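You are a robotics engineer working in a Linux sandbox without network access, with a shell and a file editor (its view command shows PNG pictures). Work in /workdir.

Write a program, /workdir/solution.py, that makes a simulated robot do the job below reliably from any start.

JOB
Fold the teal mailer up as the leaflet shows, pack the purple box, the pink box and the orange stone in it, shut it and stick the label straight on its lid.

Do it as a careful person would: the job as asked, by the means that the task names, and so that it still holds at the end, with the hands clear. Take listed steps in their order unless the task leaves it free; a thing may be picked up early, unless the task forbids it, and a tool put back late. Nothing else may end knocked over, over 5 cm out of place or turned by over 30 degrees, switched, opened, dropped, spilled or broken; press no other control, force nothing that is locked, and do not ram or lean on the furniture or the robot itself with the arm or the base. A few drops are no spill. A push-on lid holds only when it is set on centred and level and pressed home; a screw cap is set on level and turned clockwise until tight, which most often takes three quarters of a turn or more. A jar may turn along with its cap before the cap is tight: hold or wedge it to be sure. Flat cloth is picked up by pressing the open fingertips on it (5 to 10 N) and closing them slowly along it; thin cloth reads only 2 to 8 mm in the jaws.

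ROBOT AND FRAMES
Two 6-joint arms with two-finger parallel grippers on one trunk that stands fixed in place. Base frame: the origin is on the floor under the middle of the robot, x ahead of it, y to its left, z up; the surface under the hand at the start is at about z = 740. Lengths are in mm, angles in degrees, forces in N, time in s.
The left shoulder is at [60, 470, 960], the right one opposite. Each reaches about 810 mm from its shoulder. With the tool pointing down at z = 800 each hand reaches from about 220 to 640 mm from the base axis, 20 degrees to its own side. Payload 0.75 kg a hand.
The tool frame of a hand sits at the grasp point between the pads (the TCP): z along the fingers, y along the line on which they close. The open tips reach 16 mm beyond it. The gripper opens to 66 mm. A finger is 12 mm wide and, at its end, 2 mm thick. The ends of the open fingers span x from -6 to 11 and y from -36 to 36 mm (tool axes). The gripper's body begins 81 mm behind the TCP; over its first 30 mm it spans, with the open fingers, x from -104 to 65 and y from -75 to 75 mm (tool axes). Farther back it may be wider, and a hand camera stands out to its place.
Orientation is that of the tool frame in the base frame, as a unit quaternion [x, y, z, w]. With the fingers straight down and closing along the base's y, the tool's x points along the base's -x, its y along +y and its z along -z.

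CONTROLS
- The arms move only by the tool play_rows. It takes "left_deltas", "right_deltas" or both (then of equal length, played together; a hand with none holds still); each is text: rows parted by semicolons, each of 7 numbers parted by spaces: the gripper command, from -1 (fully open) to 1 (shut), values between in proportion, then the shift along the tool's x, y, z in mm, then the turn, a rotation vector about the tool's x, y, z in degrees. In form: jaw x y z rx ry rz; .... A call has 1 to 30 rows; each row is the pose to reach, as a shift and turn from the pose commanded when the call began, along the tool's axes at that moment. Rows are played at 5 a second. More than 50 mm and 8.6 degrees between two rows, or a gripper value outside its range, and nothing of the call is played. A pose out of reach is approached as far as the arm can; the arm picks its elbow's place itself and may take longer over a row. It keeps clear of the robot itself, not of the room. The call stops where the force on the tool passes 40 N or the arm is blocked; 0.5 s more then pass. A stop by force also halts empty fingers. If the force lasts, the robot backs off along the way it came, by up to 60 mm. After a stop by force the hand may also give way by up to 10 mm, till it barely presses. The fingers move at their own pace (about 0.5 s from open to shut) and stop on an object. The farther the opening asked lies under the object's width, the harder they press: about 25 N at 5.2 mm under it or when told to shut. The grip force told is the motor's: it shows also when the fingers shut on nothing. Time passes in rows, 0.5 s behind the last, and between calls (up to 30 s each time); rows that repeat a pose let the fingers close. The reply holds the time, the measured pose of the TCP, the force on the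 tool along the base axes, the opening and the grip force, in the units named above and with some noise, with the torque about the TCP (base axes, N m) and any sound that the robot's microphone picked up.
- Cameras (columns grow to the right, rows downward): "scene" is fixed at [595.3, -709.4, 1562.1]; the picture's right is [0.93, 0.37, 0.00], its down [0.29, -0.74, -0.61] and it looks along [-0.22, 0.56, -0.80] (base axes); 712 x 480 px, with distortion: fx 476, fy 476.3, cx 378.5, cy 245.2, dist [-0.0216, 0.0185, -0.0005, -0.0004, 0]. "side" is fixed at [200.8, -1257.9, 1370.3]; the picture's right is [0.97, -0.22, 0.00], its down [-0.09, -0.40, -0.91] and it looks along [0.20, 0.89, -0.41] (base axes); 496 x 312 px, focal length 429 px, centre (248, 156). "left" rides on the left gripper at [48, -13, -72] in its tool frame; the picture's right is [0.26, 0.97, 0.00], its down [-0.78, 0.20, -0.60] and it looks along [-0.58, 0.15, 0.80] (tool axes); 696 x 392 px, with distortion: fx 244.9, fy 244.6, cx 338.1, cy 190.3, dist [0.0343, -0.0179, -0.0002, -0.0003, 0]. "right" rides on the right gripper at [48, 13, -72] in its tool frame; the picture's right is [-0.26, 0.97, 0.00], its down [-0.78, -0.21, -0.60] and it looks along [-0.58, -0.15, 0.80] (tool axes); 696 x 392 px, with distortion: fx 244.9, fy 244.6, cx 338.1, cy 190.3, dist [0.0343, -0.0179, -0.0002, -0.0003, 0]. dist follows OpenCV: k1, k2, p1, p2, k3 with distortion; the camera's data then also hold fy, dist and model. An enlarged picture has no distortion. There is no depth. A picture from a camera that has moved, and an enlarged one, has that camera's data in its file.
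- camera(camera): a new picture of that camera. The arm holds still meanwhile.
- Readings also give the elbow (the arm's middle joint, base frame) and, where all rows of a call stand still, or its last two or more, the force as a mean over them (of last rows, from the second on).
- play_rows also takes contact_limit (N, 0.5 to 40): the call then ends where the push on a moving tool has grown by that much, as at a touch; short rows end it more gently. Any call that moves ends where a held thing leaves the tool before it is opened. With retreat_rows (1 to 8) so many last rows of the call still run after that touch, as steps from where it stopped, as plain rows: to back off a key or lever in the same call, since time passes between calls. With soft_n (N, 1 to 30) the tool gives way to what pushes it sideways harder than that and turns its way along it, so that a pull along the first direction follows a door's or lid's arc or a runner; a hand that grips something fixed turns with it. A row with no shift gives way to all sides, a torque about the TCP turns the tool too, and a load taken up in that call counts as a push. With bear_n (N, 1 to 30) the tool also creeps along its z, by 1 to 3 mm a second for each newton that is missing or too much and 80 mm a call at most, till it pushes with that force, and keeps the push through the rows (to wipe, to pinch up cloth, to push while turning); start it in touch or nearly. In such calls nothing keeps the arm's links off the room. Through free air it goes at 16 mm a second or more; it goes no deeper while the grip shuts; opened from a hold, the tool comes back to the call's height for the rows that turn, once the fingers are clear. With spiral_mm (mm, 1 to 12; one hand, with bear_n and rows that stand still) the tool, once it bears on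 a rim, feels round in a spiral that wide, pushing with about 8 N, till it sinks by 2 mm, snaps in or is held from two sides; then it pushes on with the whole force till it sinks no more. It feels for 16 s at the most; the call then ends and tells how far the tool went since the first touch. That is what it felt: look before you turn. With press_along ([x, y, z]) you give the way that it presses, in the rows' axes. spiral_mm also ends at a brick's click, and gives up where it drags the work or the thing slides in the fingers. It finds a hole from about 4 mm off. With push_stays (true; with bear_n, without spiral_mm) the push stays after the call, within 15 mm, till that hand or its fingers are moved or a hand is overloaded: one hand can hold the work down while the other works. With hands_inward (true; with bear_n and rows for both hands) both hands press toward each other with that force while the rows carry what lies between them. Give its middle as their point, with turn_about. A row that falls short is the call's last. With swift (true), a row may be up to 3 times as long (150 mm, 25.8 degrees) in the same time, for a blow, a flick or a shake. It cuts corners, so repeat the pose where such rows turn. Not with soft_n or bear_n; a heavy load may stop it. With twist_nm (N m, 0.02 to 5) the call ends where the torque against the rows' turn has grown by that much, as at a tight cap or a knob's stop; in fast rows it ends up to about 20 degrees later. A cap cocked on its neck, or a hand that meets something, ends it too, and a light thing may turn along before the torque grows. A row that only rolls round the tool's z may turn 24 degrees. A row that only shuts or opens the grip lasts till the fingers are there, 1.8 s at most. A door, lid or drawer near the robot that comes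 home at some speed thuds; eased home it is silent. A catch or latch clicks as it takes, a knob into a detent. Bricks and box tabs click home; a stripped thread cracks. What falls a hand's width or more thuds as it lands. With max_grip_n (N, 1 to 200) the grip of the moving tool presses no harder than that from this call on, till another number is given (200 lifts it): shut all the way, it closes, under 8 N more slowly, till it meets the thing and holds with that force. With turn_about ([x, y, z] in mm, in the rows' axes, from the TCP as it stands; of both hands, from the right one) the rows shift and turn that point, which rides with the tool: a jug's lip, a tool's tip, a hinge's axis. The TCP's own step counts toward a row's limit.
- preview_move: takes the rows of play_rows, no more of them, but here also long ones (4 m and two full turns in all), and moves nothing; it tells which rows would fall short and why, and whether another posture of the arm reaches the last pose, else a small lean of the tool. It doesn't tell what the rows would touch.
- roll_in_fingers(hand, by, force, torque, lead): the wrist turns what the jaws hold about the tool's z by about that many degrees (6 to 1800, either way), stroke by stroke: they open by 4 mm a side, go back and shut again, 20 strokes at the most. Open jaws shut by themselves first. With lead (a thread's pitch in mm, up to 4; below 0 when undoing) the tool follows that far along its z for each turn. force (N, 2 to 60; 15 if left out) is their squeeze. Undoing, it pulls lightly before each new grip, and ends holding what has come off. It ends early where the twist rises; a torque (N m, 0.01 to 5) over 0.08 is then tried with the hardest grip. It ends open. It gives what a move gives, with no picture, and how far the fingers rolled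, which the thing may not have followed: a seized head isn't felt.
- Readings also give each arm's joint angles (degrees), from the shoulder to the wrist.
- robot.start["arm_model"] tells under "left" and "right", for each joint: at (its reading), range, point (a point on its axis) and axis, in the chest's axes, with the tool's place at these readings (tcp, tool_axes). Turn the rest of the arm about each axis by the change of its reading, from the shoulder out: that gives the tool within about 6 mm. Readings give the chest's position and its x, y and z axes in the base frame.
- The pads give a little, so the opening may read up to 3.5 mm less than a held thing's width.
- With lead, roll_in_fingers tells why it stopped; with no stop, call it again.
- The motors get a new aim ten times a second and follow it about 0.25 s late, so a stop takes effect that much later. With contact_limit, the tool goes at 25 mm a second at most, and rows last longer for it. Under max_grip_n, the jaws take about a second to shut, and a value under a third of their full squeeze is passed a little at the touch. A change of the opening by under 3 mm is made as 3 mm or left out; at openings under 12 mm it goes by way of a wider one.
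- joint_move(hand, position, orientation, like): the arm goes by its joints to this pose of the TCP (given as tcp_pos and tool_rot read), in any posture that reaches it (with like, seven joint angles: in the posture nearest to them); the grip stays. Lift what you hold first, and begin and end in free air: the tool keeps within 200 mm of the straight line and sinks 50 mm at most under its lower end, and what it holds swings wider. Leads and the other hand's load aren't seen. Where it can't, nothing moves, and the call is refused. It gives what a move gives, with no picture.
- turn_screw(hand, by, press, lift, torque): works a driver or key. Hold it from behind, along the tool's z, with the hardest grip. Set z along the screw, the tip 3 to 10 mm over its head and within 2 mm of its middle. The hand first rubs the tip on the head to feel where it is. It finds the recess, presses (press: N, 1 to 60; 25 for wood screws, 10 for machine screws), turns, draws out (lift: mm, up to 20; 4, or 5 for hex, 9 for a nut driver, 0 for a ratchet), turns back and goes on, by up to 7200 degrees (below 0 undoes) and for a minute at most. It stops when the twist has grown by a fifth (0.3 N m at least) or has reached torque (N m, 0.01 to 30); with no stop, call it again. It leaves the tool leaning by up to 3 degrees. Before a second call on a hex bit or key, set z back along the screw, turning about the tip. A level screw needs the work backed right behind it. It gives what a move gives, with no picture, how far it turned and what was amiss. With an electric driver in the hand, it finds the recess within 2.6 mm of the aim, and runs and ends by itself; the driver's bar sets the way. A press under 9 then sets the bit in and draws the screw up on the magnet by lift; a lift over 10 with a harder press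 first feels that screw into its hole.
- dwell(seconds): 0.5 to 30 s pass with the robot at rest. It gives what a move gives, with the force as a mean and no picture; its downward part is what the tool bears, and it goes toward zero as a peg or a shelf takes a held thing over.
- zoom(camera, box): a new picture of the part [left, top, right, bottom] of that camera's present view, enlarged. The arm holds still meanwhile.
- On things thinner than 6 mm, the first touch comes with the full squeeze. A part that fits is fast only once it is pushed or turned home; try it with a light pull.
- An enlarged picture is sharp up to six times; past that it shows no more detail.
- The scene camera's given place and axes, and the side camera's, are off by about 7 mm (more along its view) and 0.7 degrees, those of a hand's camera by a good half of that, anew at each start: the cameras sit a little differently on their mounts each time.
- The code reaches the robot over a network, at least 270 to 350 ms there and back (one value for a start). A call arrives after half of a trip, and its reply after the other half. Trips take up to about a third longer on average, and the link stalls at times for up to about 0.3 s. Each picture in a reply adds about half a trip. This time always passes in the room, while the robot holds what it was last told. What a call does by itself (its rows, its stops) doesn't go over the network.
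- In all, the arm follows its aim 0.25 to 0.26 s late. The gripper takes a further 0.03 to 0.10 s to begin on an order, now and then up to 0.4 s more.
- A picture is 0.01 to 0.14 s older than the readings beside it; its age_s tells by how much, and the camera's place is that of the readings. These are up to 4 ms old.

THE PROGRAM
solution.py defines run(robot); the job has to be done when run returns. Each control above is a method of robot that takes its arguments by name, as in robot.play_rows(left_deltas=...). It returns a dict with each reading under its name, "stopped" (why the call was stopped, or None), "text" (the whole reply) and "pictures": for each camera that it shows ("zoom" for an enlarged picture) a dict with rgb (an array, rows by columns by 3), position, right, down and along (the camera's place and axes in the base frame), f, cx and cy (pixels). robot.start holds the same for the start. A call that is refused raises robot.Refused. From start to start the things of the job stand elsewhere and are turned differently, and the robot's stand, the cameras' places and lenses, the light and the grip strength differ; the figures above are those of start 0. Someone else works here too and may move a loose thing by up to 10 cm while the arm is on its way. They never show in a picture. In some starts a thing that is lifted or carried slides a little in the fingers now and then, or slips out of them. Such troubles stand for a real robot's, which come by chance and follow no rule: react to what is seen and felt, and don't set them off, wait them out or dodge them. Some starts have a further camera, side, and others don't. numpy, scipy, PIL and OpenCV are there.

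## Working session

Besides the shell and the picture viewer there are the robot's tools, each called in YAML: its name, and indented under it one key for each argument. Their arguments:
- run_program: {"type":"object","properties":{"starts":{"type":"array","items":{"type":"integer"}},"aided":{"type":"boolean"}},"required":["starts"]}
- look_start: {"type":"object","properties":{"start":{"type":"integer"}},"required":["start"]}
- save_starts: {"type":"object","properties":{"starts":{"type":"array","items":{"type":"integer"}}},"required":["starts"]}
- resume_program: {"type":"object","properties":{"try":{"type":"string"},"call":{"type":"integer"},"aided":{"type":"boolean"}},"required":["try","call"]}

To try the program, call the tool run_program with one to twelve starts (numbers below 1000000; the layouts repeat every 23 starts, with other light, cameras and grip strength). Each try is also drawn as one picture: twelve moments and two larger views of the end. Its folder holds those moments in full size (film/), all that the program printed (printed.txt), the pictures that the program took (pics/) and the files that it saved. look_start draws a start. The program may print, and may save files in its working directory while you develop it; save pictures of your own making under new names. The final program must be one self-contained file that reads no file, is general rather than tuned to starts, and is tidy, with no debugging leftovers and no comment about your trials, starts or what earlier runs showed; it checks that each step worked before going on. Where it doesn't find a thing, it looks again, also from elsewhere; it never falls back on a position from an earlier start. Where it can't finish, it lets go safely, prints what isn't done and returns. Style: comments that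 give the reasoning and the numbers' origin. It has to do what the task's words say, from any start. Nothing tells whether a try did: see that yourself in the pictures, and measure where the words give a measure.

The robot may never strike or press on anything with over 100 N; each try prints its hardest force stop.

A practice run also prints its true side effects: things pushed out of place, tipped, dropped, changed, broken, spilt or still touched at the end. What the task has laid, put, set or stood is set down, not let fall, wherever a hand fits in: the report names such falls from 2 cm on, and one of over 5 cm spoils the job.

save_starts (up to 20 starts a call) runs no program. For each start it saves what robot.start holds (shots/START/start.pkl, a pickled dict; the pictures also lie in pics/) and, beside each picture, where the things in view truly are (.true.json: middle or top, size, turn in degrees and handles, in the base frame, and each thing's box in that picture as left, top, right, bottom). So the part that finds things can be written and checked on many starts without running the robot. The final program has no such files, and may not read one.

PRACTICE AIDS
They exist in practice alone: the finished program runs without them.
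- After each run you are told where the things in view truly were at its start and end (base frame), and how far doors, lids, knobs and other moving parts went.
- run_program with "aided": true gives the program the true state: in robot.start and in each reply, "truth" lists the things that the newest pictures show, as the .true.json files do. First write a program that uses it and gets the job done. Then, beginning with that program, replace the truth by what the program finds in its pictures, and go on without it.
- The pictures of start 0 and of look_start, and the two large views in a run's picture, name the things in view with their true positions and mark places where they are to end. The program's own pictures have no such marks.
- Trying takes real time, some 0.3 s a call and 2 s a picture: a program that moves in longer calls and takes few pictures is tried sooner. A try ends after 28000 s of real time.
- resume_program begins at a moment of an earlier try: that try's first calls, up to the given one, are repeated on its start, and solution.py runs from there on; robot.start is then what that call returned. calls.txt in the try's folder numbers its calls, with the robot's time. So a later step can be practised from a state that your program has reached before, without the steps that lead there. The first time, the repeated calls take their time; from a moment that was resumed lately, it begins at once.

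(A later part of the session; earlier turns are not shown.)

```bash
cd /workdir && sed -n 125,245p src/h_fold.py; sed -n 384,528p src/h_fold.py
```

```text
    shapes = [mailer.folded({name: a}) for a in np.linspace(mailer.angles[name] - 25, peak_of(name), 14)]
    for lean, slant, roll in itertools.product((0, 12, 24), (0, -10), range(0, 360, 45)):
        arc = [touching(shape, name, (s * 130, -80), leaning(s * mailer.axes[:, 0], lean, s * slant, roll)) for shape in shapes]
        yield lean / 3 + abs(slant) / 3, [raised(arc[0], 50)] + arc


def rising(mailer, tag):
    """The mailer at some moments while the back wall is swung up by this ear."""
    name, start = "back ear " + tag, mailer.angles["back"]
    return [mailer.folded({"floor": 0, "back": start + f * (89 - start), name: mailer.angles[name] * (1 - f) + 88 * f}) for f in np.linspace(0, 1, 11)]


def bend_ways(mailer, tag):
    """Ways to pinch a back ear near its end and swing the back wall up by it. The hand turns with the ear until that
    is over the crease. Then it need only press down, and the ear turns between the pads, 6 mm from their ends."""
    name, start, shapes = "back ear " + tag, mailer.angles["back"], rising(mailer, tag)
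    lids = [card_points(shape, ["back", *branch("lid")]) for shape in (shapes[0], shapes[-1])]

    def station(shape, lean, roll):
        normal = shape.frames()[name][0][:, 2]
        R = tool_axes(np.cross(normal, np.cross(normal, turned(mailer.axes[:, 0] * lean) @ UP)), normal) @ about_z(roll)
        return shape.on(name, TAGS[tag] * 131, 71) + 6 * R[:, 2], R, SHUT

    for first, last, roll in itertools.product(range(-30, 21, 10), (20, 25, 30, 40), (0, 180)):
        if 35 <= start + last - first <= 70 and last >= first:
            arc = [station(shape, min(first + shape.angles["back"] - start, last), roll) for shape in shapes]
            grip = backed(arc[0], 0, jaw_for(36))
            # At the end the hand leans just clear of the upright lid, and may brush the front ear.
            if min(hand_distance(grip, lids[0]), hand_distance(arc[-1], lids[1])) >= 8:
                yield abs(start + last - first - 55) / 2 + (last - 20) / 2, [backed(grip, 55), grip] + arc[1:]


def brace_ways(mailer, tag):
    """Ways to bring the half raised back wall upright such that the hand's camera ends up just outside
    the front wall's brim. That one hand then holds both walls.

    The wall first goes as far as its ears let it. There the hand leans on by 5 degrees, which lowers the camera
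    past the brim, and then it eases the wall back by as much."""
    name = "back ear " + tag
    braced = mailer.folded({"floor": 0, "back": 87.5, "front": 88, name: 88})
    stopped = braced.folded({"back": 92.5})
    brim = braced.on("front", braced.local(braced.on(name, TAGS[tag] * 106, 80))[0], -110, -CARD / 2)
    for lean in (45, 48, 43):
        R = tool_axes(mailer.axes[:, 1] * sind(lean) - UP * cosd(lean), -mailer.axes[:, 0])
        last = (brim - R @ PROP, R, SHUT)
        leant = carried(last, name, braced, stopped)
        steep = (leant[0], turned(mailer.axes[:, 0] * -5) @ leant[1], SHUT)
        arc = [carried(steep, name, stopped, shape) for shape in rising(mailer, tag)]
        grip = backed(arc[0], 0, jaw_for(36))
        yield abs(lean - 45), [backed(grip, 55), grip] + arc[1:] + [steep, leant, last]


def rock_stations(mailer, tag, slant, roll):
    """Rocking the shut jaws on a rolled side lifts its tabs over the floor and brings them over their slots."""
    s = TAGS[tag]
    return [(mailer.at(s * 90, -8, z), leaning(s * mailer.axes[:, 0], lean, s * slant, roll), SHUT) for lean, z in ((4, 20), (8, 20), (-4, 20), (-4, 10))]


def rock_ways(mailer, tag):
    for slant, roll in itertools.product((16, 10, 24, 4, 30), (0, 180)):
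        stations = rock_stations(mailer, tag, slant, roll)
        yield abs(slant - 16) / 4, [backed(stations[0], distance, jaw_for(50)) for distance in (70, 0)] + stations


def roll_stations(mailer, tag, slant, lean, roll):
    """The inner fingertip pushes the side up, over and down inside; the outer one comes down behind the wall.

    The hand keeps 8 mm in front of the middle, where the slanted fingers fit in between the walls."""
    s = TAGS[tag]
    out = s * mailer.axes[:, 0]

    def inner_tip(total, lean, depth=0):
        """The inner pad's end and the tool's axes, with the side's end folded over by total."""
        R = leaning(out, lean, s * slant)
        top = min(0.72 * total, 88)
        normal = out * cosd(total) + UP * sind(total)
        x, z = HALF_X - 7 * sind(top) - 43 * sind(total), 59.5 + 7 * cosd(top) + 43 * cosd(total)
        reach = (4.85 + 0.35 * depth) * abs(R[:, 0] @ normal) + (2.2 + 0.39 * depth) * max(0, R[:, 1] @ normal)
        return mailer.at(s * x, -8, z) + normal * (CARD / 2 + reach), R

    def station(pad, R, opening):
        return pad + R[:, 1] * opening / 2, R @ about_z(roll), jaw_for(opening)

    def to_side(pad, R, spare):
        return station(pad, R, min(66, (95 + spare - s * mailer.local(pad)[0]) / (R[:, 1] @ out)))

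    angles = np.linspace(mailer.angles["outer " + tag] - 6, 90, 6)
    if mailer.angles["top " + tag] + mailer.angles["inner " + tag] < 60:
        # At first the side's edge rides on the finger's back, 14 mm from its end.
        pad, R = inner_tip(0, lean, 14)
        pad = pad - out * 14 * sind(lean)
        stations = [station(pad + 122 * (out * cosd(a) + UP * (sind(a) - 1)), R, 20) for a in angles]
        stations += [station(*inner_tip(total, lean), opening) for total, opening in ((20, 45), (40, 66), (60, 66), (80, 66), (94, 66))]
    else:
        # A side that was rolled before stays curled. The outer finger raises it, while the inner one passes over the curl.
        edge, R = Edge(mailer, "outer " + tag, -8), leaning(out, 32, s * slant)
        stations = [station(edge.at(46, a, off) - R[:, 1] * 66, R, 66) for a, off in [(angles[0], 22), *itertools.product(angles, [2])]]
    for total, spare in ((115, 8), (130, 1), (140, 0), (152, 0), (162, 0)):
        stations.append(to_side(*inner_tip(total, np.interp(total, [130, 162], [lean, 4])), spare))
    return [raised(stations[0], 50)] + stations + rock_stations(mailer, tag, slant, roll)


def roll_ways(mailer, tag):
    for slant, lean, roll in itertools.product((16, 10, 24), (12, 4, 20), (0, 180)):
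        yield abs(slant - 16) / 4 + abs(lean - 12) / 4, roll_stations(mailer, tag, slant, lean, roll)


def rolled(mailer, tag):
    return mailer.folded({"front": 89, "back": 89, **{name: 90 for name in side_panels(tag)}})


def seat_ways(mailer, tag):
    s = TAGS[tag]
    for along, turn, slant, roll in itertools.product((-10, -20), (90, 60, 120), (8, 16), (0, 180)):
        station = (mailer.at(s * 87.5, along, 62), leaning(s * mailer.axes[:, 0], 0, s * slant, s * turn + roll), SHUT)
        yield abs(turn - 90) / 10 + slant / 8 + abs(along) / 10, [raised(station, 40), station]


class Folder(Mover):
    # ------------------------------------------------------------ creasing

    # ------------------------------------------------------------ raising the back wall, rolling the sides

    def plan_bend(self, mailer, side):
        """This hand bends the back wall. The other holds the front wall, so that the blank stays where it is."""
        tag = TAG_OF[side]
        return self.pair(side, bend_ways(mailer, tag), ["front ear " + tag, *branch("back")], front_ways(mailer, 78), ["front"], rising(mailer, tag)[::-3])

    def plan_roll(self, mailer, side, others):
        tag = TAG_OF[side]
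        return self.best(side, roll_ways(mailer, tag), self.around(side, [*side_panels(tag), "front", *GOODS], [mailer], others))

    def plan_wall(self, mailer, side, ways, others):
        return self.best(side, ways(mailer, TAG_OF[side]), self.around(side, side_panels(TAG_OF[side]), [mailer], others))

    def plan_tray(self, mailer, holder):
        """This hand's bracing of both walls, with the cost of rolling both sides after that."""
        tag = TAG_OF[holder]
        total, _, work, pinch = self.pair(holder, brace_ways(mailer, tag), ["front", "front ear " + tag, *branch("back")],
                                          front_ways(mailer, 92), ["front"], rising(mailer, tag)[::3])
        mailer, held = mailer.folded({"floor": 0, "back": 88, "front": 86}), (work or [])[-1:]
        for side in (other_side(holder), holder):
            if total < np.inf:
                total += self.plan_roll(mailer, side, held)[0]
                mailer = rolled(mailer, TAG_OF[side])
                cost, stations = self.plan_wall(mailer, side, wall_ways, held)
                total, held = total + cost + self.plan_wall(mailer, side, seat_ways, held)[0], (stations or [])[-1:]
        return total, holder, work, pinch

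    def take_both(self, side, work, pinch):
        """The other hand takes the front wall and bears down on it, then this one takes the back ear."""
        helper = other_side(side)
        self.approach(side, work)
        self.take_hold(helper, *pinch[:2])
        self.go(helper, pinch[2:], free=False)
        self.bear_down(helper, 15)
        self.mailer = self.mailer.folded({"floor": 0})
        self.take_hold(side, *work[:2])

    def bend_back(self):
        """Crease the back wall, after which it stays half way up."""
        if self.mailer.angles["back"] > 30:
            return
        side, work, pinch = self.staged(lambda mailer: cheapest(self.plan_bend(mailer, side) for side in SIDES), "bend the back wall", 60)
        self.take_both(side, work, pinch)
        angles = np.linspace(self.mailer.angles["back"], 89, len(work) - 1)[1:]
        pulls, presses = np.interp(angles, [0, 20, 45, 80], [1, 2, 3, 1]), np.interp(angles, [20, 50], [1, 13])
        arc = [self.arms[side].pushing(s, -pull * self.mailer.axes[:, 1] - down * UP) for s, pull, down in zip(work[2:], pulls, presses)]
        self.go(side, arc[:4], step=5, turn=5, free=False)
        self.go(side, arc[4:] + arc[-1:] * 2, step=5, turn=5, free=False, max_grip_n=16)       # the ear has to turn between the pads
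        self.let_go(side, opening=16)
        self.let_go(other_side(side))
        self.mailer = self.mailer.folded({"back": rest_after(90)})
        self.locate("back")
        if self.mailer.angles["back"] <= 30:
            raise Trouble("the back wall has not stayed up")

    def brace(self, side, work, pinch):
        """Hold both walls upright with one hand. The back wall has to be just short of that, or the sides catch on the lid's wings."""
        arm = self.arms[side]
        self.take_both(side, work, pinch)
        # Pressing down keeps the floor on the table, and helps once the hand is in front of the crease.
        *arc, last = work[2:]
        self.go(side, [arm.pushing(s, -min(2 + 1.2 * k, 13) * UP) for k, s in enumerate(arc)], turn=4, free=False)
        self.go(side, [arm.pushing(last, -10 * UP)] * 2, turn=2, free=False)
        self.let_go(other_side(side))
        self.mailer = self.mailer.folded({"back": 88, "front": 86})
        for _ in range(4):
            self.locate("back", "front", sides=[other_side(side)])
            back, front = self.mailer.angles["back"], self.mailer.angles["front"]
            if back + front < 163:       # the front wall has missed its prop; seen end on, it is read to about 5 degrees
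                break
            if 85 < back < 90:
                return
            goal = self.mailer.folded({"back": 87, "front": back + front - 87})
            self.go(side, [carried(arm.aim(), "back", self.mailer, goal)] * 2, turn=2, free=False)
            self.mailer = goal
        raise Trouble("the walls do not stay upright")

    def on_wall(self, side, ways):
        """Stations on this hand's side wall, while the other hand stays where it is."""
        return self.plan_wall(self.mailer, side, ways, [self.station(other_side(side))])[1]

    def latch(self, side, stations):
        """Lead the fingers round a side, and rock its tabs into their slots."""
        arm = self.arms[side]
        self.travel(side, stations[0])
        self.go(side, stations[1:2], step=15)
        self.go(side, stations[2:-4], step=7, free=False)
        for station in stations[-4:-1]:
            self.go(side, [arm.pushing(station, -6 * UP)] * 4, turn=3, free=False, max_grip_n=200)
        if not 6 < arm.opening < 11:
            raise Trouble(f"the {side} side has not closed over the ears")
        # Eased, the jaws slide down the wall and drag the tabs along.
        self.go(side, [arm.pushing(stations[-1], -14 * UP)] * 4, step=3, free=False, max_grip_n=8)
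        self.let_go(side)

    def roll(self, side):
        """Roll a side over the ears and press its tabs home, while the other hand holds the tray."""
        stations = self.plan_roll(self.mailer, side, [self.station(other_side(side))])[1]
        if stations is None:
            raise Trouble(f"the {side} hand has no room to roll the side")
        self.clicks = 0
        for _ in range(3):       # a click is not always picked up, so in the end the pictures have to tell
            if stations:
                self.latch(side, stations)
            self.mailer = rolled(self.mailer, TAG_OF[side])
            self.locate(sides=[side])        # the tray may have twisted round the other hand
            seat = self.on_wall(side, seat_ways)
            if seat:
                self.press(side, seat, -20 * UP)
                self.go(side, seat[::-1], step=10, free=False)
            if self.clicks >= 2:
                return
            stations = self.on_wall(side, rock_ways)

    def hold_wall(self, side):
        stations = self.on_wall(side, wall_ways)
        if stations is None:
            raise Trouble(f"the {side} hand has no room to hold the tray")
        self.take_hold(side, *stations, 12)
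        self.bear_down(side, 10)

    def locked_sides(self):
        return [side for side in SIDES if TAG_OF[side] in self.mailer.locked()]

    def build_tray(self):
        """The back wall has to be held until one side is locked over its ear."""
        if not self.locked_sides():
            self.bend_back()
            holder, work, pinch = self.staged(lambda mailer: cheapest(self.plan_tray(mailer, side) for side in SIDES), "raise the walls", 75)
            self.brace(holder, work, pinch)
            self.roll(other_side(holder))
            self.hold_wall(other_side(holder))
            self.let_go(holder)
        elif len(self.locked_sides()) == 1:
            self.hold_wall(*self.locked_sides())
        else:
            return
        holder, = self.locked_sides()
        self.locate(sides=[other_side(holder)])
        self.roll(other_side(holder))
        self.let_go(holder)
        self.locate("outer L", "outer R")
        if len(self.locked_sides()) < 2:
            raise Trouble("a side has sprung open again")
```

```bash
cd /workdir && cat src/k_job.py; ls runs/138_start73; sed -n 300,320p runs/138_start73/calls.txt | cut -c1-330
```

```text
# ---------------------------------------------------------------- the job

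class Job(Labeller):
    def plan_finish(self, mailer):
        """The cost of all the work on the lid and the label."""
        total = 0
        for side in ("right", "left"):
            total += self.plan_wing(mailer, side)[0] if total < np.inf else 0
            mailer = mailer.folded({"wing " + TAG_OF[side]: 92})
        for plan, shape in ((lambda m: self.plan_lid(m, flap_ways), {}), (lambda m: self.plan_lid(m, shut_ways), {"flap": 52}),
                            (self.plan_label, CLOSED)):
            total += plan(mailer.folded(shape))[0] if total < np.inf else 0
        return total,

    def place_tray(self):
        """Best is a place that suits the rest of the job too, so that the packed box need not be moved again."""
        def plan(mailer):
            cost = self.plan_packing(mailer)
            return cost + (min(self.plan_finish(mailer)[0], 220) if cost < np.inf else 0),

        self.staged(plan, "pack the box", 200)

    def steps(self):
        """What is done, how, and which creases have to be measured anew if it goes wrong."""
        steps = [("finding the things", self.survey, None),
                 ("folding up a first ear", self.make_handle, ["back ear L", "back ear R"])]
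        steps += [(f"folding the {name}", partial(self.crease, name), [name])
                  for name in ("back ear L", "back ear R", "front", "front ear L", "front ear R", "outer L", "outer R")]
        steps += [("fetching the goods", self.fetch, []),
                  ("raising the walls and rolling the sides", self.build_tray, ["back", "front", *branch("outer L"), *branch("outer R")]),
                  ("placing the tray", self.place_tray, [])]
        steps += [(f"packing the {name}", partial(self.pack, name), []) for name in BERTHS]
        steps += [("placing the packed tray", partial(self.staged, self.plan_finish, "finish the box", 190), [])]
        steps += [(f"folding the lid's {side} wing", partial(self.fold_wing, side), ["wing " + TAG_OF[side]]) for side in ("right", "left")]
        return steps + [("folding the flap", self.fold_flap, ["flap"]), ("shutting the lid", self.shut, ["lid", "flap"]),
                        ("laying the label on the lid", self.lay_label, []), ("pressing the label on", self.smooth, [])]

    def withdraw(self):
        """Set down what is carried, let go, and take both hands up and aside."""
        for side, arm in self.arms.items():
            tip, R = arm.tip()
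            try:
                if self.load and arm.jaw == SHUT and arm.opening > 10:
                    self.go(side, [(vec(*tip[:2], TABLE + 6), R)], step=10, free=False, contact_limit=12)
            except (Trouble, self.robot.Refused):
                pass         # it has touched down
        self.load = None
        for side, arm in self.arms.items():
            here = arm.tip() + (jaw_for(arm.opening + 20 * (arm.opening > 1)),)
            try:
                if here[0][2] < TABLE + 230:
                    self.go(side, [here] * 3 + [backed(here, 50), raised(backed(here, 50), 30)], step=12, free=False, max_grip_n=200)
            except (Trouble, self.robot.Refused):
                pass         # it is as far back as it reaches
        if self.mailer and not self.mailer.locked():
            self.mailer = self.mailer.folded({name: min(self.mailer.angles[name], rest) for name, rest in (("back", 46), ("front", 72))})
        for side in SIDES:
            try:
                self.park(side)
            except (Trouble, self.robot.Refused):
                pass         # it stays where it was stopped

    def attempt(self, words, step, creases):
        """Do a step, trying again as often as bad luck can explain. Returns whether it has worked."""
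        for count in range(8):
            try:
                if count and creases is not None:
                    self.locate(*creases)
                step()
                return True
            except Exception as trouble:       # a refused call, or a fit that a bad picture upsets, is met in the same way
                print(f"While {words}: {trouble}.")
                self.withdraw()
        return False


def run(robot):
    job = Job(robot)
    steps = job.steps()
    for k, step in enumerate(steps):
        if not job.attempt(*step):
            print("Not done:", "; ".join(words for words, _, _ in steps[k:]) + ".")
            return
    job.withdraw()
    print("The mailer is folded, packed, shut and labelled.")
calls.txt
ck_0.pkl
ck_1.pkl
ck_10.pkl
ck_2.pkl
ck_3.pkl
ck_4.pkl
ck_5.pkl
ck_6.pkl
ck_7.pkl
ck_8.pkl
ck_9.pkl
ck_b.pkl
ck_r.pkl
film
film.png
log.txt
pics
plays.pkl
printed.txt
s
solution.py
v
300 838.9 s play_rows
301 840.4 s play_rows
302 842.9 s play_rows
303 846.2 s play_rows
304 846.6 s camera
305 852.1 s play_rows
306 853.9 s play_rows
307 860.8 s play_rows
308 864.3 s play_rows
309 865.4 s joint_move
310 866.5 s joint_move
311 867.5 s play_rows
312 868.7 s play_rows
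313 870.3 s play_rows
314 872.2 s play_rows
315 874.5 s play_rows
316 874.8 s camera
317 875.4 s zoom
318 878.9 s play_rows
319 882.1 s play_rows
320 886.4 s play_rows
```

```bash
cd /workdir && for s in 73 76 78; do echo == $s; grep -n -B22 -A6 "has not closed" runs/138_start$s/log.txt | cut -c1-260 | head -34; done
```

```text
== 73
31-    198 plan fold the outer L 1l
32-    218 loc (421,53,-106) d6 e(2.0,-1.2,-0.1) 672:0.89 674:0.89 oL37/36
33-STEP 8 @218 folding the outer R t=0 cpu=62
34-    218 plan fold the outer R 1r
35-    238 loc (422,54,-106) d2 e(1.7,-1.7,0.2) 673:0.86 oR37/36
36-STEP 9 @238 fetching the goods t=0 cpu=64
37-    241 rec pink box 5 (array([-0.1, -2.4,  0. ]), np.float64(-1.0))
38-    241 shove pink box
39-    245 rec pink box 9 (array([ 1.4, -2.7,  0. ]), np.float64(0.5))
40-    245 shift pink box [ 242. -235.] -> [ 283. -290.]
41-    247 rec pink box 1 (array([ 0.8, -3.3,  0. ]), np.float64(0.5))
42-STEP 10 @257 raising the walls and rolling the sides t=721 cpu=70
43-    257 plan bend the back wall 42l
44-    276 loc (423,55,-105) d1 e(1.5,-1.3,-0.2) 623:0.86 624:0.87 ba40/40 oL27/26
45-BENT @276
46-    276 carry (423,55,-105) -> (405,60,-102)
47-    282 hold right [ 60. -68.  38.] 2.6
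48-    288 loc (406,58,-103) d2 e(0.9,-1.2,0.1) 599:0.93 
49-    288 plan raise the walls 92l 57l
50-    304 loc (407,57,-103) d1 e(1.8,-0.6,-0.6) 353:0.92 353:0.92 354:0.92 fr87/86 ba88/88
51-BRACED @304 left
52-  ! 308 stopped in row 10 (right hand): the held thing left the tool; the commanded pose is now the measured one None 
53:  TROUBLE 315 the right side has not closed over the ears ['build_tray', 'roll', 'latch']
54-    325 loc (406,58,-103) d1 e(2.5,-0.6,-0.5) 609:0.74 fr82/82 ba80/82 feR79/90 oR117/90 tR2/70 iR-1/109
55-BENT @325
56-    325 plan raise the walls infl
57-  TROUBLE 325 the hands have no room to raise the walls ['build_tray', 'staged']
58-    334 loc (406,58,-103) d0 e(2.4,-0.8,-0.5) 563:0.68 597:0.72 tL3/1 feR79/90 beR79/90 oR117/90 tR2/70 iR-1/109
59-BENT @334
== 76
25-    166 plan fold the front ear L 22l
26-    182 loc (438,149,-88) d4 e(11.5,1.6,0.3) 625:0.79 feL90/90
27-STEP 6 @182 folding the front ear R t=0 cpu=47
28-    182 plan fold the front ear R 55r
29-    198 loc (439,152,-86) d4 e(10.4,1.0,-0.1) 592:0.79 feR84/86
30-STEP 7 @198 folding the outer L t=0 cpu=56
31-    198 plan fold the outer L 15l
32-    219 loc (445,150,-86) d6 e(10.3,0.5,-0.2) 615:0.78 618:0.79 oL36/35
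33-STEP 8 @219 folding the outer R t=0 cpu=58
34-    219 plan fold the outer R 6r
35-    239 loc (447,149,-86) d1 e(8.6,0.4,-0.0) 654:0.80 oR36/36
36-STEP 9 @239 fetching the goods t=0 cpu=59
37-STEP 10 @239 raising the walls and rolling the sides t=0 cpu=60
38-    239 plan bend the back wall 30l
39-    259 loc (445,150,-85) d1 e(9.4,0.8,0.1) 621:0.80 623:0.80 ba40/39 oL32/31
40-BENT @259
41-    259 carry (445,150,-85) -> (380,90,-90)
42-    265 hold left [ 28. -66.  38.] 2.2
43-    271 loc (380,92,-90) d2 e(9.1,-0.2,-0.5) 636:0.91 ba36/36
44-    271 plan raise the walls infl 45l
45-    287 loc (381,93,-88) d1 e(7.6,1.7,0.0) 328:0.91 330:0.91 fr86/86 ba87/88
46-BRACED @287 left
47:  TROUBLE 294 the right side has not closed over the ears ['build_tray', 'roll', 'latch']
48-    305 loc (383,92,-89) d2 e(10.0,-0.5,-0.3) 737:0.84 740:0.84 fr82/82 ba80/82 oL28/30 tL4/1 feR80/90 beR80/90 oR120/90 tR3/70 iR-0/109
49-BENT @305
50-    305 plan raise the walls infl
51-  TROUBLE 305 the hands have no room to raise the walls ['build_tray', 'staged']
52-    314 loc (383,93,-89) d0 e(10.3,-0.4,-0.3) 721:0.83 731:0.84 iL4/1 feR79/90 beR80/90 oR120/90 tR3/70 iR-0/109
53-BENT @314
== 78
26-    186 loc (443,145,-88) d1 e(5.0,3.2,0.1) 661:0.82 beL85/84 feR86/87
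27-STEP 7 @186 folding the outer L t=0 cpu=47
28-    186 plan fold the outer L 9l
29-    207 loc (449,141,-88) d7 e(3.8,3.2,-0.0) 643:0.82 660:0.84 oL36/36
30-STEP 8 @207 folding the outer R t=0 cpu=49
31-    207 plan fold the outer R 5r
32-    210 rec orange stone 2 (array([5., 1., 0.]), np.float64(0.5))
33-    210 shift orange stone [ 424. -167.] -> [ 298. -411.]
34-    212 rec orange stone 1 (array([5.6, 1.1, 0. ]), np.float64(0.5))
35-    240 loc (450,142,-88) d2 e(4.1,3.2,-0.5) 659:0.78 661:0.78 oR37/36
36-STEP 9 @240 fetching the goods t=0 cpu=54
37-STEP 10 @240 raising the walls and rolling the sides t=0 cpu=55
38-    240 plan bend the back wall 32l
39-    260 loc (450,143,-86) d1 e(4.3,3.4,0.4) 603:0.76 606:0.76 ba39/38 oL29/28
40-BENT @260
41-    260 carry (450,143,-86) -> (380,60,-102)
42-    266 hold left [ 27. -64.  39.] 2.2
43-    272 loc (380,61,-102) d1 e(5.1,2.8,-0.2) 650:0.87 
44-    272 plan raise the walls infl 45l
45-    288 loc (384,61,-101) d4 e(4.6,4.6,0.2) 323:0.88 325:0.88 fr87/86 ba87/88 beL89/89 beR87/89
46-BRACED @288 left
47-  ! 292 stopped in row 10 (right hand): the held thing left the tool; the commanded pose is now the measured one None 
48:  TROUBLE 299 the right side has not closed over the ears ['build_tray', 'roll', 'latch']
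49-    310 loc (383,61,-101) d0 e(5.2,2.6,-0.2) 577:0.67 584:0.68 fr81/82 ba82/82 oL26/28 tL3/1 feR80/90 beR80/90 oR120/90 tR-1/72 iR-1/106
50-BENT @310
51-    310 plan raise the walls infl
52-  TROUBLE 310 the hands have no room to raise the walls ['build_tray', 'staged']
53-    319 loc (384,61,-101) d1 e(5.9,2.5,-0.0) 581:0.67 589:0.68 beL86/84 tL6/1 feR79/90 beR80/90 oR121/90 tR-2/72 iR-1/106
54-BENT @319
```

```bash
cd /workdir && cat src/z_dev.py | sed -n 1,175p
```

```text
# ---------------------------------------------------------------- development only
import pickle, os, sys, time, traceback
np.set_printoptions(precision=1, suppress=True, linewidth=220)
LOG = open('log.txt', 'a', buffering=1)
def log(*a): print(*a, file=LOG)
TN={'floor':'teal mailer','front':'front wall','back':'back wall','lid':'lid','flap':'tuck flap'}
for t,w in (('L','left'),('R','right')):
    TN.update({f'front ear {t}':f'{w} front ear',f'back ear {t}':f'{w} back ear',f'outer {t}':f'{w} outer wall',f'top {t}':f'{w} wall top',f'inner {t}':f'{w} inner wall',f'wing {t}':f'{w} lid wing'})
SHORT={k:''.join(w[0] for w in k.split()) if ' ' in k else k[:2] for k in TN}; SHORT['floor']='TIP'
WATCH=set(); TRACE=set(); PREVIEW=set()
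def hook(cls,name):
    def deco(f):
        old=getattr(cls,name) if isinstance(cls,type) else globals()[name]
        new=lambda *a,**k: f(old,*a,**k)
        if isinstance(cls,type): setattr(cls,name,new)
        else: globals()[name]=new
    return deco
@hook(Rig,'call')
def _(old,J,name,**k):
    if name=='play_rows' and PREVIEW&{f.name for f in traceback.extract_stack()}:
        p=J.robot.preview_move(**{a:b for a,b in k.items() if 'deltas' in a}); J.n+=1; log('  preview',J.n,p['text'][:400])
    r=old(J,name,**k); J.n=getattr(J,'n',0)+1
    if 'out of reach' in r['text']: log('  reach:',r['text'][:300],{s:(a.q.round(),a.q_aim.round()) for s,a in J.arms.items()})
    if r.get('stopped') or r.get('heard') or 'out of reach' in r['text']: log('  !',J.n,r.get('stopped'),r.get('heard'),'reach'*('out of reach' in r['text']))
    if 'truth' in r:
        J.truth=getattr(J,'truth',{})
        for t in r['truth']: J.truth[t['name'].replace('teal mailer ','')]=dict(t,n=J.n)
    return r
def keep(v): return dict({k:getattr(v,k) for k in ('p','R','f','centre','dist','readings')},png=cv2.imencode('.png',v.rgb)[1],white=getattr(v,'white',1.0))
@hook(View,'balance')
def _(old,v,w): v.white=w; old(v,w)
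def dump(J,tag,**k):
    if 'DRY' in globals(): return
    os.makedirs('v',exist_ok=True); pickle.dump(dict(_pack(k),truth=getattr(J,'truth',None),n=J.n),open(f'v/{J.n:04d}_{tag}.pkl','wb'))
def _pack(v):
    if isinstance(v,View): return keep(v)
    if type(v).__name__ in globals() and isinstance(globals()[type(v).__name__],type) and type(v).__module__==_pack.__module__: return ('__obj',type(v).__name__,_pack(v.__dict__))
    if isinstance(v,dict): return {k:_pack(x) for k,x in v.items()}
    if type(v) in (list,tuple): return type(v)(_pack(x) for x in v)
    return v
def START0(): return dict(pickle.load(open('/workdir/shots/22/start.pkl','rb')))
def _unpack(v):
    if type(v) is tuple and len(v)==3 and isinstance(v[0],str) and v[0]=='__obj':
        o=globals()[v[1]].__new__(globals()[v[1]]); o.__dict__.update(_unpack(v[2])); getattr(o,'angles',{}).setdefault('floor',0.0); return o
    if isinstance(v,dict) and 'png' in v:
        w=View(dict(rgb=cv2.imdecode(v['png'],1),position=v['p'],right=v['R'][:,0],down=v['R'][:,1],along=v['R'][:,2],f=v['f'][0],fy=v['f'][1],cx=v['centre'][0]+.5,cy=v['centre'][1]+.5,dist=v['dist']),v['white']); w.readings=v['readings']; w.fingers=w.readings and finger_mask(Arm(w.readings[0],START0()),w); return w
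    if isinstance(v,dict): return {k:_unpack(x) for k,x in v.items()}
    if type(v) in (list,tuple): return type(v)(_unpack(x) for x in v)
    return v
def save(J,name):
    pickle.dump(_pack({k:v for k,v in J.__dict__.items() if k not in ('robot','reply')}),open(f'ck_{name}.pkl','wb'))
def restore(robot,path):
    J=Job(robot); fresh=J.arms; J.__dict__.update(_unpack(pickle.load(open('/workdir/runs/'+path,'rb'))))
    for s,a in J.arms.items(): a.__dict__.update({k:v for k,v in fresh[s].__dict__.items() if k not in a.__dict__})
    return J
def pose(m): return f'({m.x:.0f},{m.y:.0f},{m.yaw:.0f})'
def shape(J):
    T=getattr(J,'truth',{}); out=[]
    for k,a in J.mailer.angles.items():
        t=T.get(TN[k]); t=t.get('now',t.get('tilt')) if t and t['n']>=J.n-6 else None
        if abs(a-J.__dict__.setdefault('told',{}).get(k,0))>3 or (t is not None and abs(t-a)>4): out.append(f"{SHORT[k]}{a:.0f}"+(f"/{t:.0f}" if t is not None else '')); J.told[k]=a
    return ' '.join(out)
def off(J):
    t=getattr(J,'truth',{}).get('teal mailer')
    return f"e({J.mailer.x-t['centre'][0]:.1f},{J.mailer.y-t['centre'][1]:.1f},{wrap(J.mailer.yaw-t['yaw']):.1f})" if t else ''
def snap(J,tag='',centre=None,size=200):
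    if 'DRY' in globals(): return
    if not hasattr(J,'scene0'): w=View(J.call('camera',camera='scene')['pictures']['scene']); J.scene0=(w.p,w.R,w.f,w.centre)
    p,R,f,c=J.scene0; q=((J.mailer.at(0,20,50) if centre is None else centre)-p)@R; u=q[:2]/q[2]*f+c; h=size*f[0]/q[2]
    reply=J.reply; r=J.call('zoom',camera='scene',box=[int(v) for v in (max(0,u[0]-h),max(0,u[1]-h*.7),min(712,u[0]+h),min(480,u[1]+h*.7))]); J.reply=reply
    os.makedirs('s',exist_ok=True); cv2.imwrite(f's/{J.n:04d}_{tag}.png',np.asarray(r['pictures']['zoom']['rgb'])[...,::-1])
def note(J,side,tag):
    a=J.arms[side]; t,R=a.tip(); m=J.mailer
    A,B=sorted((m.local(t+s*R[:,1]*a.opening/2) for s in (1,-1)),key=lambda p:-np.hypot(*p[:2]))
    log('   ',J.n,tag,side[0],'A',A,'B',B,'lag',m.axes.T@(t-a.aim()[0]),'F',(m.axes.T@a.force).round(),'o',a.opening,J.reply.get(side+'_gripper_force'))
SPLIT=set()
def true_tray(J):
    t=getattr(J,'truth',{}).get('teal mailer')
    return f"tray{J.mailer.local(vec(*t['centre'])).round()}{wrap(t['yaw']-J.mailer.yaw):.1f}" if t and t['n']==J.n else ''
@hook(Rig,'go')
def _(old,J,side,stations,*a,**k):
    fr=sys._getframe(2); name=fr.f_code.co_name; tag=f'{name}{fr.f_lineno-fr.f_code.co_firstlineno}'
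    for part in [[s] for s in stations] if tag in SPLIT else [stations]:
        try: old(J,side,part,*a,**k)
        finally:
            if name in WATCH or name in TRACE: note(J,side,tag)
        if name in WATCH: snap(J,tag); T=getattr(J,"truth",{}); log("        ",true_tray(J),*[f"{SHORT[k]}{T[v]['now']:.0f}" for k,v in TN.items() if v in T and T[v]['n']==J.n and abs(T[v].get('now',0))>3])
FITS=[]; PLAYS=[]
@hook(Rig,'play')
def _(old,J,side,path,settle=False,from_reading=False,free=True,**k):
    a=J.arms[side]; rec=dict(side=side,free=free,fr=from_reading,q0=a.q.copy(),aim0=a.q_aim.copy(),cmd0=a.q_command.copy(),path=np.array([p[0] for p in path]),extra=a.extra_lead.copy(),load=bool(J.load))
    old(J,side,path,False,from_reading,free,**k)
    if 'DRY' not in globals():
        PLAYS.append(dict(rec,n=J.n,q=a.q.copy(),aim=a.q_aim.copy(),cmd=a.q_command.copy(),lag=a.tip()[0]-a.aim()[0],force=a.force,settle=settle,error=a.error.copy(),way=a.way.copy()))
        if len(PLAYS)%10==0: pickle.dump(PLAYS,open('plays.pkl','wb'))
    if settle and np.linalg.norm(a.tip()[0]-a.aim()[0])>1.2: J.play(side,path[-1:],from_reading=True)
@hook(None,'fit_mailer')
def _(old,m,views,loose,*a):
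    r=old(m,views,loose,*a)
    if loose: FITS.append((m,views,r[2]['good'],r[2]['share']))
    return r
@hook(Surveyor,'locate')
def _(old,J,*creases,**k):
    FITS.clear(); before=J.mailer
    try: old(J,*creases,**k)
    finally:
        if FITS:
            log('   ',J.n,'loc',pose(J.mailer),f'd{np.hypot(before.x-J.mailer.x,before.y-J.mailer.y):.0f}',off(J),' '.join(f'{g}:{s:.2f}' for _,_,g,s in FITS if s>=max(f[3] for f in FITS)-1e-9 or (g,s)==FITS[0][2:]),shape(J))
            dump(J,'loc',before=before,after=J.mailer,views=FITS[0][1],creases=creases)
@hook(Surveyor,'take_stock')
def _(old,J,views):
    r=old(J,views); T=getattr(J,'truth',{}); dump(J,'stock',views=views,mailer=J.mailer)
    log('   ',J.n,'stock',pose(J.mailer),off(J),np.array(J.table).ravel().round(),r,*[f"{n[:4]}{(t.middle-T[n]['centre'])[:2].round()}" if n in T else f'{n[:4]}{t.middle[:2].round()}' for n,t in J.things.items() if n!='feeder']); return r
@hook(Porter,'recognise')
def _(old,J,view,name):
    before=J.things[name]; r=old(J,view,name); t=getattr(J,'truth',{}).get(name); th=J.things[name]; dump(J,'rec',view=view,name=name,before=before)
    if 'DRY' not in globals(): log('   ',J.n,'rec',name,r and round(r),t and ((th.middle-t['centre']).round(1),round(wrap(th.yaw-t['yaw']-90*('stone' in name),180),1)))
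    return r
@hook(Porter,'shift')
def _(old,J,name,berth): log('   ',J.n,'shift',name,J.things[name].middle[:2].round(),'->',berth.middle[:2].round()); old(J,name,berth)
@hook(Porter,'shove')
def _(old,J,name): log('   ',J.n,'shove',name); old(J,name)
@hook(Mover,'carry')
def _(old,J,goal): log('   ',J.n,'carry',pose(J.mailer),'->',pose(goal)); old(J,goal)
@hook(Mover,'take_hold')
def _(old,J,side,*a):
    try: old(J,side,*a)
    finally:
        if 'take_hold' in TRACE or sys._getframe(2).f_code.co_name=='carry': log('   ',J.n,'hold',side,J.mailer.local(J.arms[side].tip()[0]).round(),J.arms[side].opening)
@hook(Mover,'staged')
def _(old,J,plan,purpose,*a):
    costs=[]
    def p(m):
        r=plan(m)
        if m is J.mailer: costs.append(f'{r[0]:.0f}'+(r[1][0] if len(r)>1 and isinstance(r[1],str) else ''))
        return r
    try: return old(J,p,purpose,*a)
    finally: log('   ',J.n,'plan',purpose,*costs)
@hook(None,'find_stuck_label')
def _(old,view,m):
    th,sc=old(view,m); t=getattr(JOB,'truth',{}).get('label'); log('   ',JOB.n,'stuck',m.local(th.middle),round(wrap(th.yaw-m.yaw),1),round(sc,2),pose(m),true_tray(JOB),t and (m.local(vec(*t['centre'])).round(),round(wrap(t['yaw']-m.yaw),1))); dump(JOB,'stuck',views=[view],mailer=m); return th,sc
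@hook(Labeller,'spot_label')
def _(old,J):
    before=J.things['label']; old(J); t=getattr(J,'truth',{}).get('label'); th=J.things['label']
    log('   ',J.n,'label',(th.middle-before.middle).round(),t and ((th.middle-t['centre']).round(1),round(wrap(th.yaw-t['yaw']),1)))
@hook(Job,'withdraw')
def _(old,J):
    e=sys.exc_info()[1]
    if e:
        log('  TROUBLE',J.n,e,[f.name for f in traceback.extract_tb(e.__traceback__) if f.name not in ('_','<lambda>','attempt')]); snap(J,'trouble'); J.troubles=getattr(J,'troubles',0)+1
        if J.troubles>=MOST: raise Enough
    old(J)
class Enough(Exception): pass
MOST=99
def dev(robot,start=None,until=99,most=99,watch='',trace=''):
    """start: 'NNN_startN/K' resumes at step K"""
    global JOB,MOST; MOST=most; WATCH.update(watch.split()); TRACE.update(trace.split())
    first=int(start.split('/')[1]) if start else 0
    J=JOB=restore(robot,start.replace('/','/ck_')+'.pkl') if start else Job(robot); J.n=getattr(J,'n',0); J.troubles=0
    if start and 'DRY' not in globals():
        for s,a in J.arms.items(): a.take(robot.start)
    try:
        for k,step in list(enumerate(J.steps()))[first:until]:
            save(J,k); log(f'STEP {k} @{J.n} {step[0]} t={J.reply.get("t",0):.0f} cpu={time.process_time():.0f}')
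            if not J.attempt(*step): log('GAVE UP'); return J
        save(J,k+1); log(f'END {k+1} @{J.n}'); J.withdraw()
    except Enough: pass
    except Exception as e: log('CRASH Error',repr(e),[f'{f.name}:{f.lineno}' for f in traceback.extract_tb(e.__traceback__)][-7:],traceback.extract_tb(e.__traceback__)[-1].line)
    return J
@hook(Folder,'brace')
def _(old,J,side,*a): old(J,side,*a); J.holder=side; save(J,'r'); log(f'BRACED @{J.n} {side}')
@hook(Folder,'bend_back')
def _(old,J): old(J); save(J,'b'); log(f'BENT @{J.n}')
```

```bash
cd /workdir && sed -n 95,366p src/a_base.py
```

```text
JOINTS = [0, 1, 3, 4, 5, 6]      # of the seven angles that are read, the third is a dummy

# What lies between the motors' readings and the true hand, and how large it may be (one sigma):
# joint zeros, play taken up by the load, play taken up by the last motion, the arm's foot
# (shift, turn), and the camera's seat on the hand (shift, turn).
ZERO, LOAD_PLAY, MOVE_PLAY, FOOT, SEAT = slice(0, 6), slice(6, 12), slice(12, 18), slice(18, 24), slice(24, 30)
ERROR_SIGMA = vec(1.5, 1.5, 1.5, 2.5, 3, 3, 0.01, 0.01, 0.01, 0.4, 0.4, 0.4, 0.3, 0.1, 0.1, 0.2, 0.2, 0.2,
                  10, 10, 10, 0.3, 0.3, 0.5, 4, 4, 4, 0.4, 0.4, 0.4)


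# How hard each joint pushes per radian that it is held off its command (N m), from the force readings.
STIFFNESS = vec(60, 270, 260, 20, 70, 20)
# A joint comes to rest this many degrees off its command: SAG for each N m of the arm's weight on it, and
# FRICTION, with 0.06 more for each N m, against its last motion. Fitted to readings after free moves.
SAG = vec(0, 0.134, 0.135, 0.7, 0.4, 0)
FRICTION = vec(0.11, 0.3, 0.25, 0.13, 0.22, 0.17)


def other_side(side):
    return SIDES[side == "left"]


class Arm:
    """One arm's kinematics, its calibration, and what was last commanded and read."""

    def __init__(self, side, start):
        self.side = side
        self.sign = 1 if side == "left" else -1
        model = start["arm_model"][side]
        chest = np.array(start["chest position"], float)
        self.home = np.array(model["at"], float)[JOINTS]
        self.points = np.array(model["point"], float)[JOINTS] + chest
        self.axes = np.array([unit(a) for a in np.array(model["axis"], float)[JOINTS]])
        self.limits = np.array(model["range"], float)[JOINTS] + [3, -3]
        self.home_tcp = np.array(model["tcp"], float) + chest
        self.home_axes = nearest_rotation(np.array(model["tool_axes"], float).T)
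        self.error = np.zeros(30)
        self.way = np.zeros(6)                   # the direction in which each joint last moved
        self.extra_lead = np.zeros((2, 6))       # learnt on top of sag and friction, moving down and moving up
        self.stops = []                          # postures in which the arm was stopped short, to be shunned
        self.q = self.home.copy()
        self.take(start)
        self.command = (self.tcp, self.tcp_axes)
        self.q_command = self.q.copy()
        self.q_aim = self.q.copy()
        self.jaw = jaw_for(self.opening)
        self.lens = vec(48.2, -12.8 * self.sign, -72.3)      # the hand camera in the tool frame
        self.lens_axes = nearest_rotation(np.array([[0.2564, -0.7758, -0.5765], [0.9665, 0.2058, 0.153], [0, -0.5965, 0.8026]]))
        if side == "right":
            self.lens_axes = np.diag([1, -1, 1]) @ self.lens_axes @ np.diag([-1, 1, 1])

    def chain(self, q):
        """TCP, tool axes, and each joint's point and axis."""
        R, t = np.eye(3), np.zeros(3)
        points, axes = np.empty((6, 3)), np.empty((6, 3))
        for i in range(6):
            points[i], axes[i] = R @ self.points[i] + t, R @ self.axes[i]
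            R = R @ turned(self.axes[i] * (q[i] - self.home[i]))
            t = points[i] - R @ self.points[i]
        return R @ self.home_tcp + t, R @ self.home_axes, points, axes

    def load_signs(self, q):
        """Which way the hand's weight pushes each joint (a soft sign of its torque)."""
        tcp, R, points, axes = self.chain(q)
        centre = tcp - 110 * R[:, 2] - 10 * R[:, 0]
        return np.tanh((np.cross(centre - points, -UP) * axes).sum(1) / 12)

    def lead(self, q, way):
        """How far the command has to lie beyond the joint angles q, for joints that move this way."""
        tcp, R, points, axes = self.chain(q)
        # Upper arm, forearm and hand: the last joint that carries each, its weight in N, and its middle.
        parts = ((1, 8, (points[1] + points[2]) / 2), (2, 8, (points[2] + points[4]) / 2), (5, 10, tcp - R @ vec(10, 0, 110)))
        torque = sum((np.cross(middle - points, -UP) * axes).sum(1) * weight / 1000 * (np.arange(6) <= last) for last, weight, middle in parts)
        return way * (FRICTION + 0.06 * np.abs(torque)) - SAG * torque + np.where(way > 0, self.extra_lead[1], self.extra_lead[0])

    def true_pose(self, q, error=None, way=None, load=None):
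        e = self.error if error is None else error
        way = self.way if way is None else way
        load = self.load_signs(q) if load is None else load
        tcp, R = self.chain(q + e[ZERO] + e[LOAD_PLAY] * load - e[MOVE_PLAY] * way)[:2]
        foot = turned(e[FOOT][3:])
        return self.points[0] + foot @ (tcp - self.points[0]) + e[FOOT][:3], foot @ R

    def solve(self, tcp, R, q):
        """Joint angles near q at which the readings would give this pose, and the miss in mm."""
        q = np.array(q, float)
        for _ in range(40):
            t, Q, points, axes = self.chain(q)
            miss = np.r_[tcp - t, 200 * cv2.Rodrigues(R @ Q.T)[0].ravel()]
            if np.abs(miss).max() < 0.05:
                break
            J = np.vstack([np.cross(axes, t - points).T, 200 * axes.T])
            step = np.degrees(np.linalg.solve(J.T @ J + 20 * np.eye(6), J.T @ miss))
            before, q = q, np.clip(q + step * min(1, 20 / np.abs(step).max()), *self.limits.T)
            if np.abs(q - before).max() < 0.002:
                break
        return q, float(np.linalg.norm(miss))

    def solve_true(self, tcp, R, q):
        """Readings near q at which the hand truly has this pose."""
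        e = self.error
        foot = turned(e[FOOT][3:])
        tcp = self.points[0] + foot.T @ (tcp - e[FOOT][:3] - self.points[0])
        q, miss = self.solve(tcp, foot.T @ R, q + e[ZERO])
        return q - e[ZERO] - e[LOAD_PLAY] * self.load_signs(q), miss

    def take(self, reply):
        side = self.side
        self.tcp = np.array(reply[side + "_tcp_pos"], float)
        self.tcp_axes = Rotation.from_quat(reply[side + "_tool_rot"]).as_matrix()
        self.force = np.array(reply[side + "_ft_force"], float)
        self.opening = float(reply[side + "_opening"])
        # The pose is read more finely than the joint angles are.
        q = self.solve(self.tcp, self.tcp_axes, np.array(reply[side + "_joint angles"], float)[JOINTS])[0]
        self.way = np.clip(self.way + (q - self.q) / 0.3 * (np.abs(q - self.q) > 0.06), -1, 1)
        self.q = q

    def camera_pose(self, q, error=None, way=None, load=None):
        seat = (self.error if error is None else error)[SEAT]
        tcp, R = self.true_pose(q, error, way, load)
        return tcp + R @ (self.lens + seat[:3]), R @ turned(seat[3:]) @ self.lens_axes

    def tip(self):
        """Where the point between the fingertips truly is, and the tool's axes."""
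        tcp, R = self.true_pose(self.q)
        return tcp + R @ TIP, R

    def aim(self):
        """Where the fingertips were last sent."""
        tcp, R = self.true_pose(self.q_aim, way=np.zeros(6))
        return tcp + R @ TIP, R

    def posture(self, tip, R, q=None):
        return self.solve_true(tip - R @ TIP, R, self.q if q is None else q)

    def postures(self, stations):
        """Joint angles for many stations at once, in closed form, and the room (mm) left to the arm's limits.

        The shoulder, elbow and wrist bend in one upright plane, and the wrist's three axes meet in a point."""
        tcp, R0, (_, shoulder, elbow, _, wrist, _), _ = self.chain(vec(0, 0, 90, 0, 0, 0))
        a, b = np.linalg.norm(elbow - shoulder), np.linalg.norm(wrist - elbow)
        crook = np.arctan2(*(elbow - shoulder)[::2])
        R = np.array([s[1] for s in stations])
        x, y, h = (np.array([s[0] for s in stations]) - R @ (TIP + R0.T @ (tcp - wrist)) - self.error[FOOT][:3] - shoulder).T
        span = np.sqrt(x * x + y * y + h * h)
        bend = np.arccos(np.clip((span ** 2 - a * a - b * b) / (2 * a * b), -1, 1))
        heading, upper = np.arctan2(y, x), np.arctan2(np.hypot(x, y), h) - np.arctan2(b * np.sin(bend), a + b * np.cos(bend))
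        forearm = Rotation.from_euler("ZY", np.c_[heading, upper + bend - np.pi / 2])
        hand = (forearm.inv() * Rotation.from_matrix(R @ R0.T)).as_euler("XYX")
        mirror = vec(-self.sign, 1, 1, -self.sign, 1, -self.sign)
        q = np.degrees(np.c_[heading, upper - crook, bend + crook, hand]) * mirror - self.error[ZERO]
        # A degree at a joint counts as 3 mm. The wrist must stay bent, or its two rolling joints would spin.
        room = 3 * np.minimum(np.minimum(q - self.limits[:, 0], self.limits[:, 1] - q)[:, [0, 1, 3, 4, 5]].min(1), q[:, 4] - 10)
        return q, np.minimum(room, np.minimum(a + b - 4 - span, span - 170))

    def pushing(self, station, force):
        """The station to aim at so that the tips, held back at this one, push with the force."""
        q = self.posture(*station[:2], self.q_aim)[0]
        tcp, R, points, axes = self.chain(q)
        bend = np.degrees(np.cross(axes, tcp + R @ TIP - points) @ force / 1000 / STIFFNESS)
        tcp, R = self.true_pose(np.clip(q + bend, *(self.limits + [3, -3]).T), way=np.zeros(6))
        return (tcp + R @ TIP, R) + tuple(station[2:])


class Rig:
    """The robot, moved in true fingertip poses."""

    def __init__(self, robot):
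        self.robot = robot
        self.arms = {side: Arm(side, robot.start) for side in SIDES}
        self.reply = robot.start
        self.load = None         # what a hand is carrying, as a solid about its fingertips
        self.clicks = 0

    def call(self, name, **arguments):
        self.reply = getattr(self.robot, name)(**arguments)
        if "left_tcp_pos" in self.reply:
            for arm in self.arms.values():
                arm.take(self.reply)
        self.clicks += str(self.reply.get("heard")).count("click")
        return self.reply

    def joint_path(self, arm, stations, step, turn, glide):
        """Joint angles and jaw, row by row, through stations (tip, axes[, jaw]) on straight lines.

        The jaw takes its new value as the hand sets out for a station, or glides to it on the way."""
        (tip, R), q, jaw, rows = arm.aim(), arm.q_aim, arm.jaw, []
        for station in stations:
            goal, Q = np.asarray(station[0], float), station[1]
            before, jaw = jaw, station[2] if len(station) > 2 else jaw
            swing, spread = turn_of(R.T @ Q), (jaw - before) * glide
            n = max(1, int(np.ceil(max(np.linalg.norm(goal - tip) / step, np.linalg.norm(swing) / turn, 33 * abs(spread) / step) - 0.01)))
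            for f in np.arange(1, n + 1) / n:
                q, miss = arm.posture(tip + (goal - tip) * f, R @ turned(swing * f), q)
                if miss > 30:      # a little less is met only in drawing back, where it does no harm
                    raise Trouble(f"the {arm.side} hand cannot reach {np.round(goal)}")
                rows.append((q, jaw - spread * (1 - f)))
            tip, R = goal, Q
        return rows

    def go(self, side, stations, step=30.0, turn=6.0, settle=False, glide=False, **options):
        """Lead a hand's fingertips through stations."""
        self.play(side, self.joint_path(self.arms[side], stations, step, turn, glide), settle, **options)

    def anchor(self, side):
        """Rows count from the last command, which no reading tells. In free air a move by the joints sets it anew."""
        arm = self.arms[side]
        tcp, R = arm.command
        like = np.zeros(7)
        like[JOINTS] = arm.q_command
        try:
            self.call("joint_move", hand=side, position=tcp.tolist(), orientation=Rotation.from_matrix(R).as_quat().tolist(), like=like.tolist())
        except self.robot.Refused:
            pass

    def play(self, side, path, settle=False, from_reading=False, free=True, **options):
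        """Play a joint path, leading each joint by what its friction will cost. In free air that lead is learnt on."""
        arm, commands = self.arms[side], []
        last = arm.q - arm.error[MOVE_PLAY] * arm.way if from_reading else arm.q_aim
        lead, way, run = arm.q_command - last, np.zeros(6), np.zeros(6)
        for q, jaw in path:
            change = q - last
            moving = np.abs(change) > 0.06
            run = np.where(moving, np.where(np.sign(change) == way, run, 0) + np.abs(change), run)
            way = np.where(moving, np.sign(change), way)
            last = np.where(moving, q, last)
            lead = np.where(moving, arm.lead(q, way) + arm.error[MOVE_PLAY] * way, lead)
            commands.append((q, last + lead, jaw))
        self.send(arm, commands, options)
        if free:
            way *= run > 1.5
            surprise = np.clip(arm.q_command - arm.q - arm.lead(arm.q, way), -0.5, 0.5)
            arm.extra_lead += 0.12 * surprise * np.array([way < 0, way > 0])
        if settle and np.linalg.norm(arm.tip()[0] - arm.aim()[0]) > 1.2:
            self.play(side, path[-1:], from_reading=True)

    @staticmethod
    def within_limits(arm, commands):
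        """Rows as (aim, command, jaw, TCP, axes), split where a step would pass 50 mm or 8.6 degrees."""
        rows = [(arm.q_aim, arm.q_command, arm.jaw, *arm.command)]
        for aim, command, jaw in commands:
            old_aim, old, _, old_tcp, old_R = rows[-1]
            tcp, R = arm.chain(command)[:2]
            swing = turn_of(old_R.T @ R)
            parts = int(np.ceil(max(1, np.linalg.norm(tcp - old_tcp) / 44, np.linalg.norm(swing) / 7.6)))
            rows += [(old_aim + f * (aim - old_aim), old + f * (command - old), jaw, old_tcp + f * (tcp - old_tcp), old_R @ turned(f * swing))
                     for f in np.arange(1, parts + 1) / parts]
        return rows[1:]

    def send(self, arm, commands, options):
        """Play rows of (aim, command, jaw), 30 at a call."""
        other = self.arms[other_side(arm.side)]
        resting = (other.q_aim, other.q_command, other.jaw)
        while commands:
            rows, (tcp, R) = self.within_limits(arm, commands), arm.command
            text = "; ".join(" ".join(f"{v:.3f}" for v in np.r_[jaw, R.T @ (p - tcp), turn_of(R.T @ Q)]) for _, _, jaw, p, Q in rows[:30])
            arm.q_aim, arm.q_command, arm.jaw, *arm.command = rows[:30][-1]
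            reply = self.call("play_rows", **{arm.side + "_deltas": text}, **options)
            short = [each for each in self.arms.values() if reply["stopped"] or f"{each.side} hand out of reach" in reply["text"]]
            for each in short:
                # The robot has set its command back to where the tool was, and the arm has sagged from there.
                each.q_aim, each.q_command = each.q.copy(), each.q + each.lead(each.q, np.zeros(6))
                each.command = each.chain(each.q_command)[:2]
                self.anchor(each.side)
            # Card that slides between half-open jaws counts as a lost load. That is no reason to stop.
            slipped = re.search(r"stopped in row (\d+)[^:]*: the held thing left", reply["text"])
            if short and (self.load or not slipped):
                arm.stops.append(arm.q)
                raise Trouble(f"the {arm.side} arm stopped short: {reply['stopped'] or 'out of reach'}")
            if slipped:
                self.send(other, [resting], {})
            commands = [row[:3] for row in rows[min(int(slipped[1]), len(rows) - 1) if slipped else 30:]]
```

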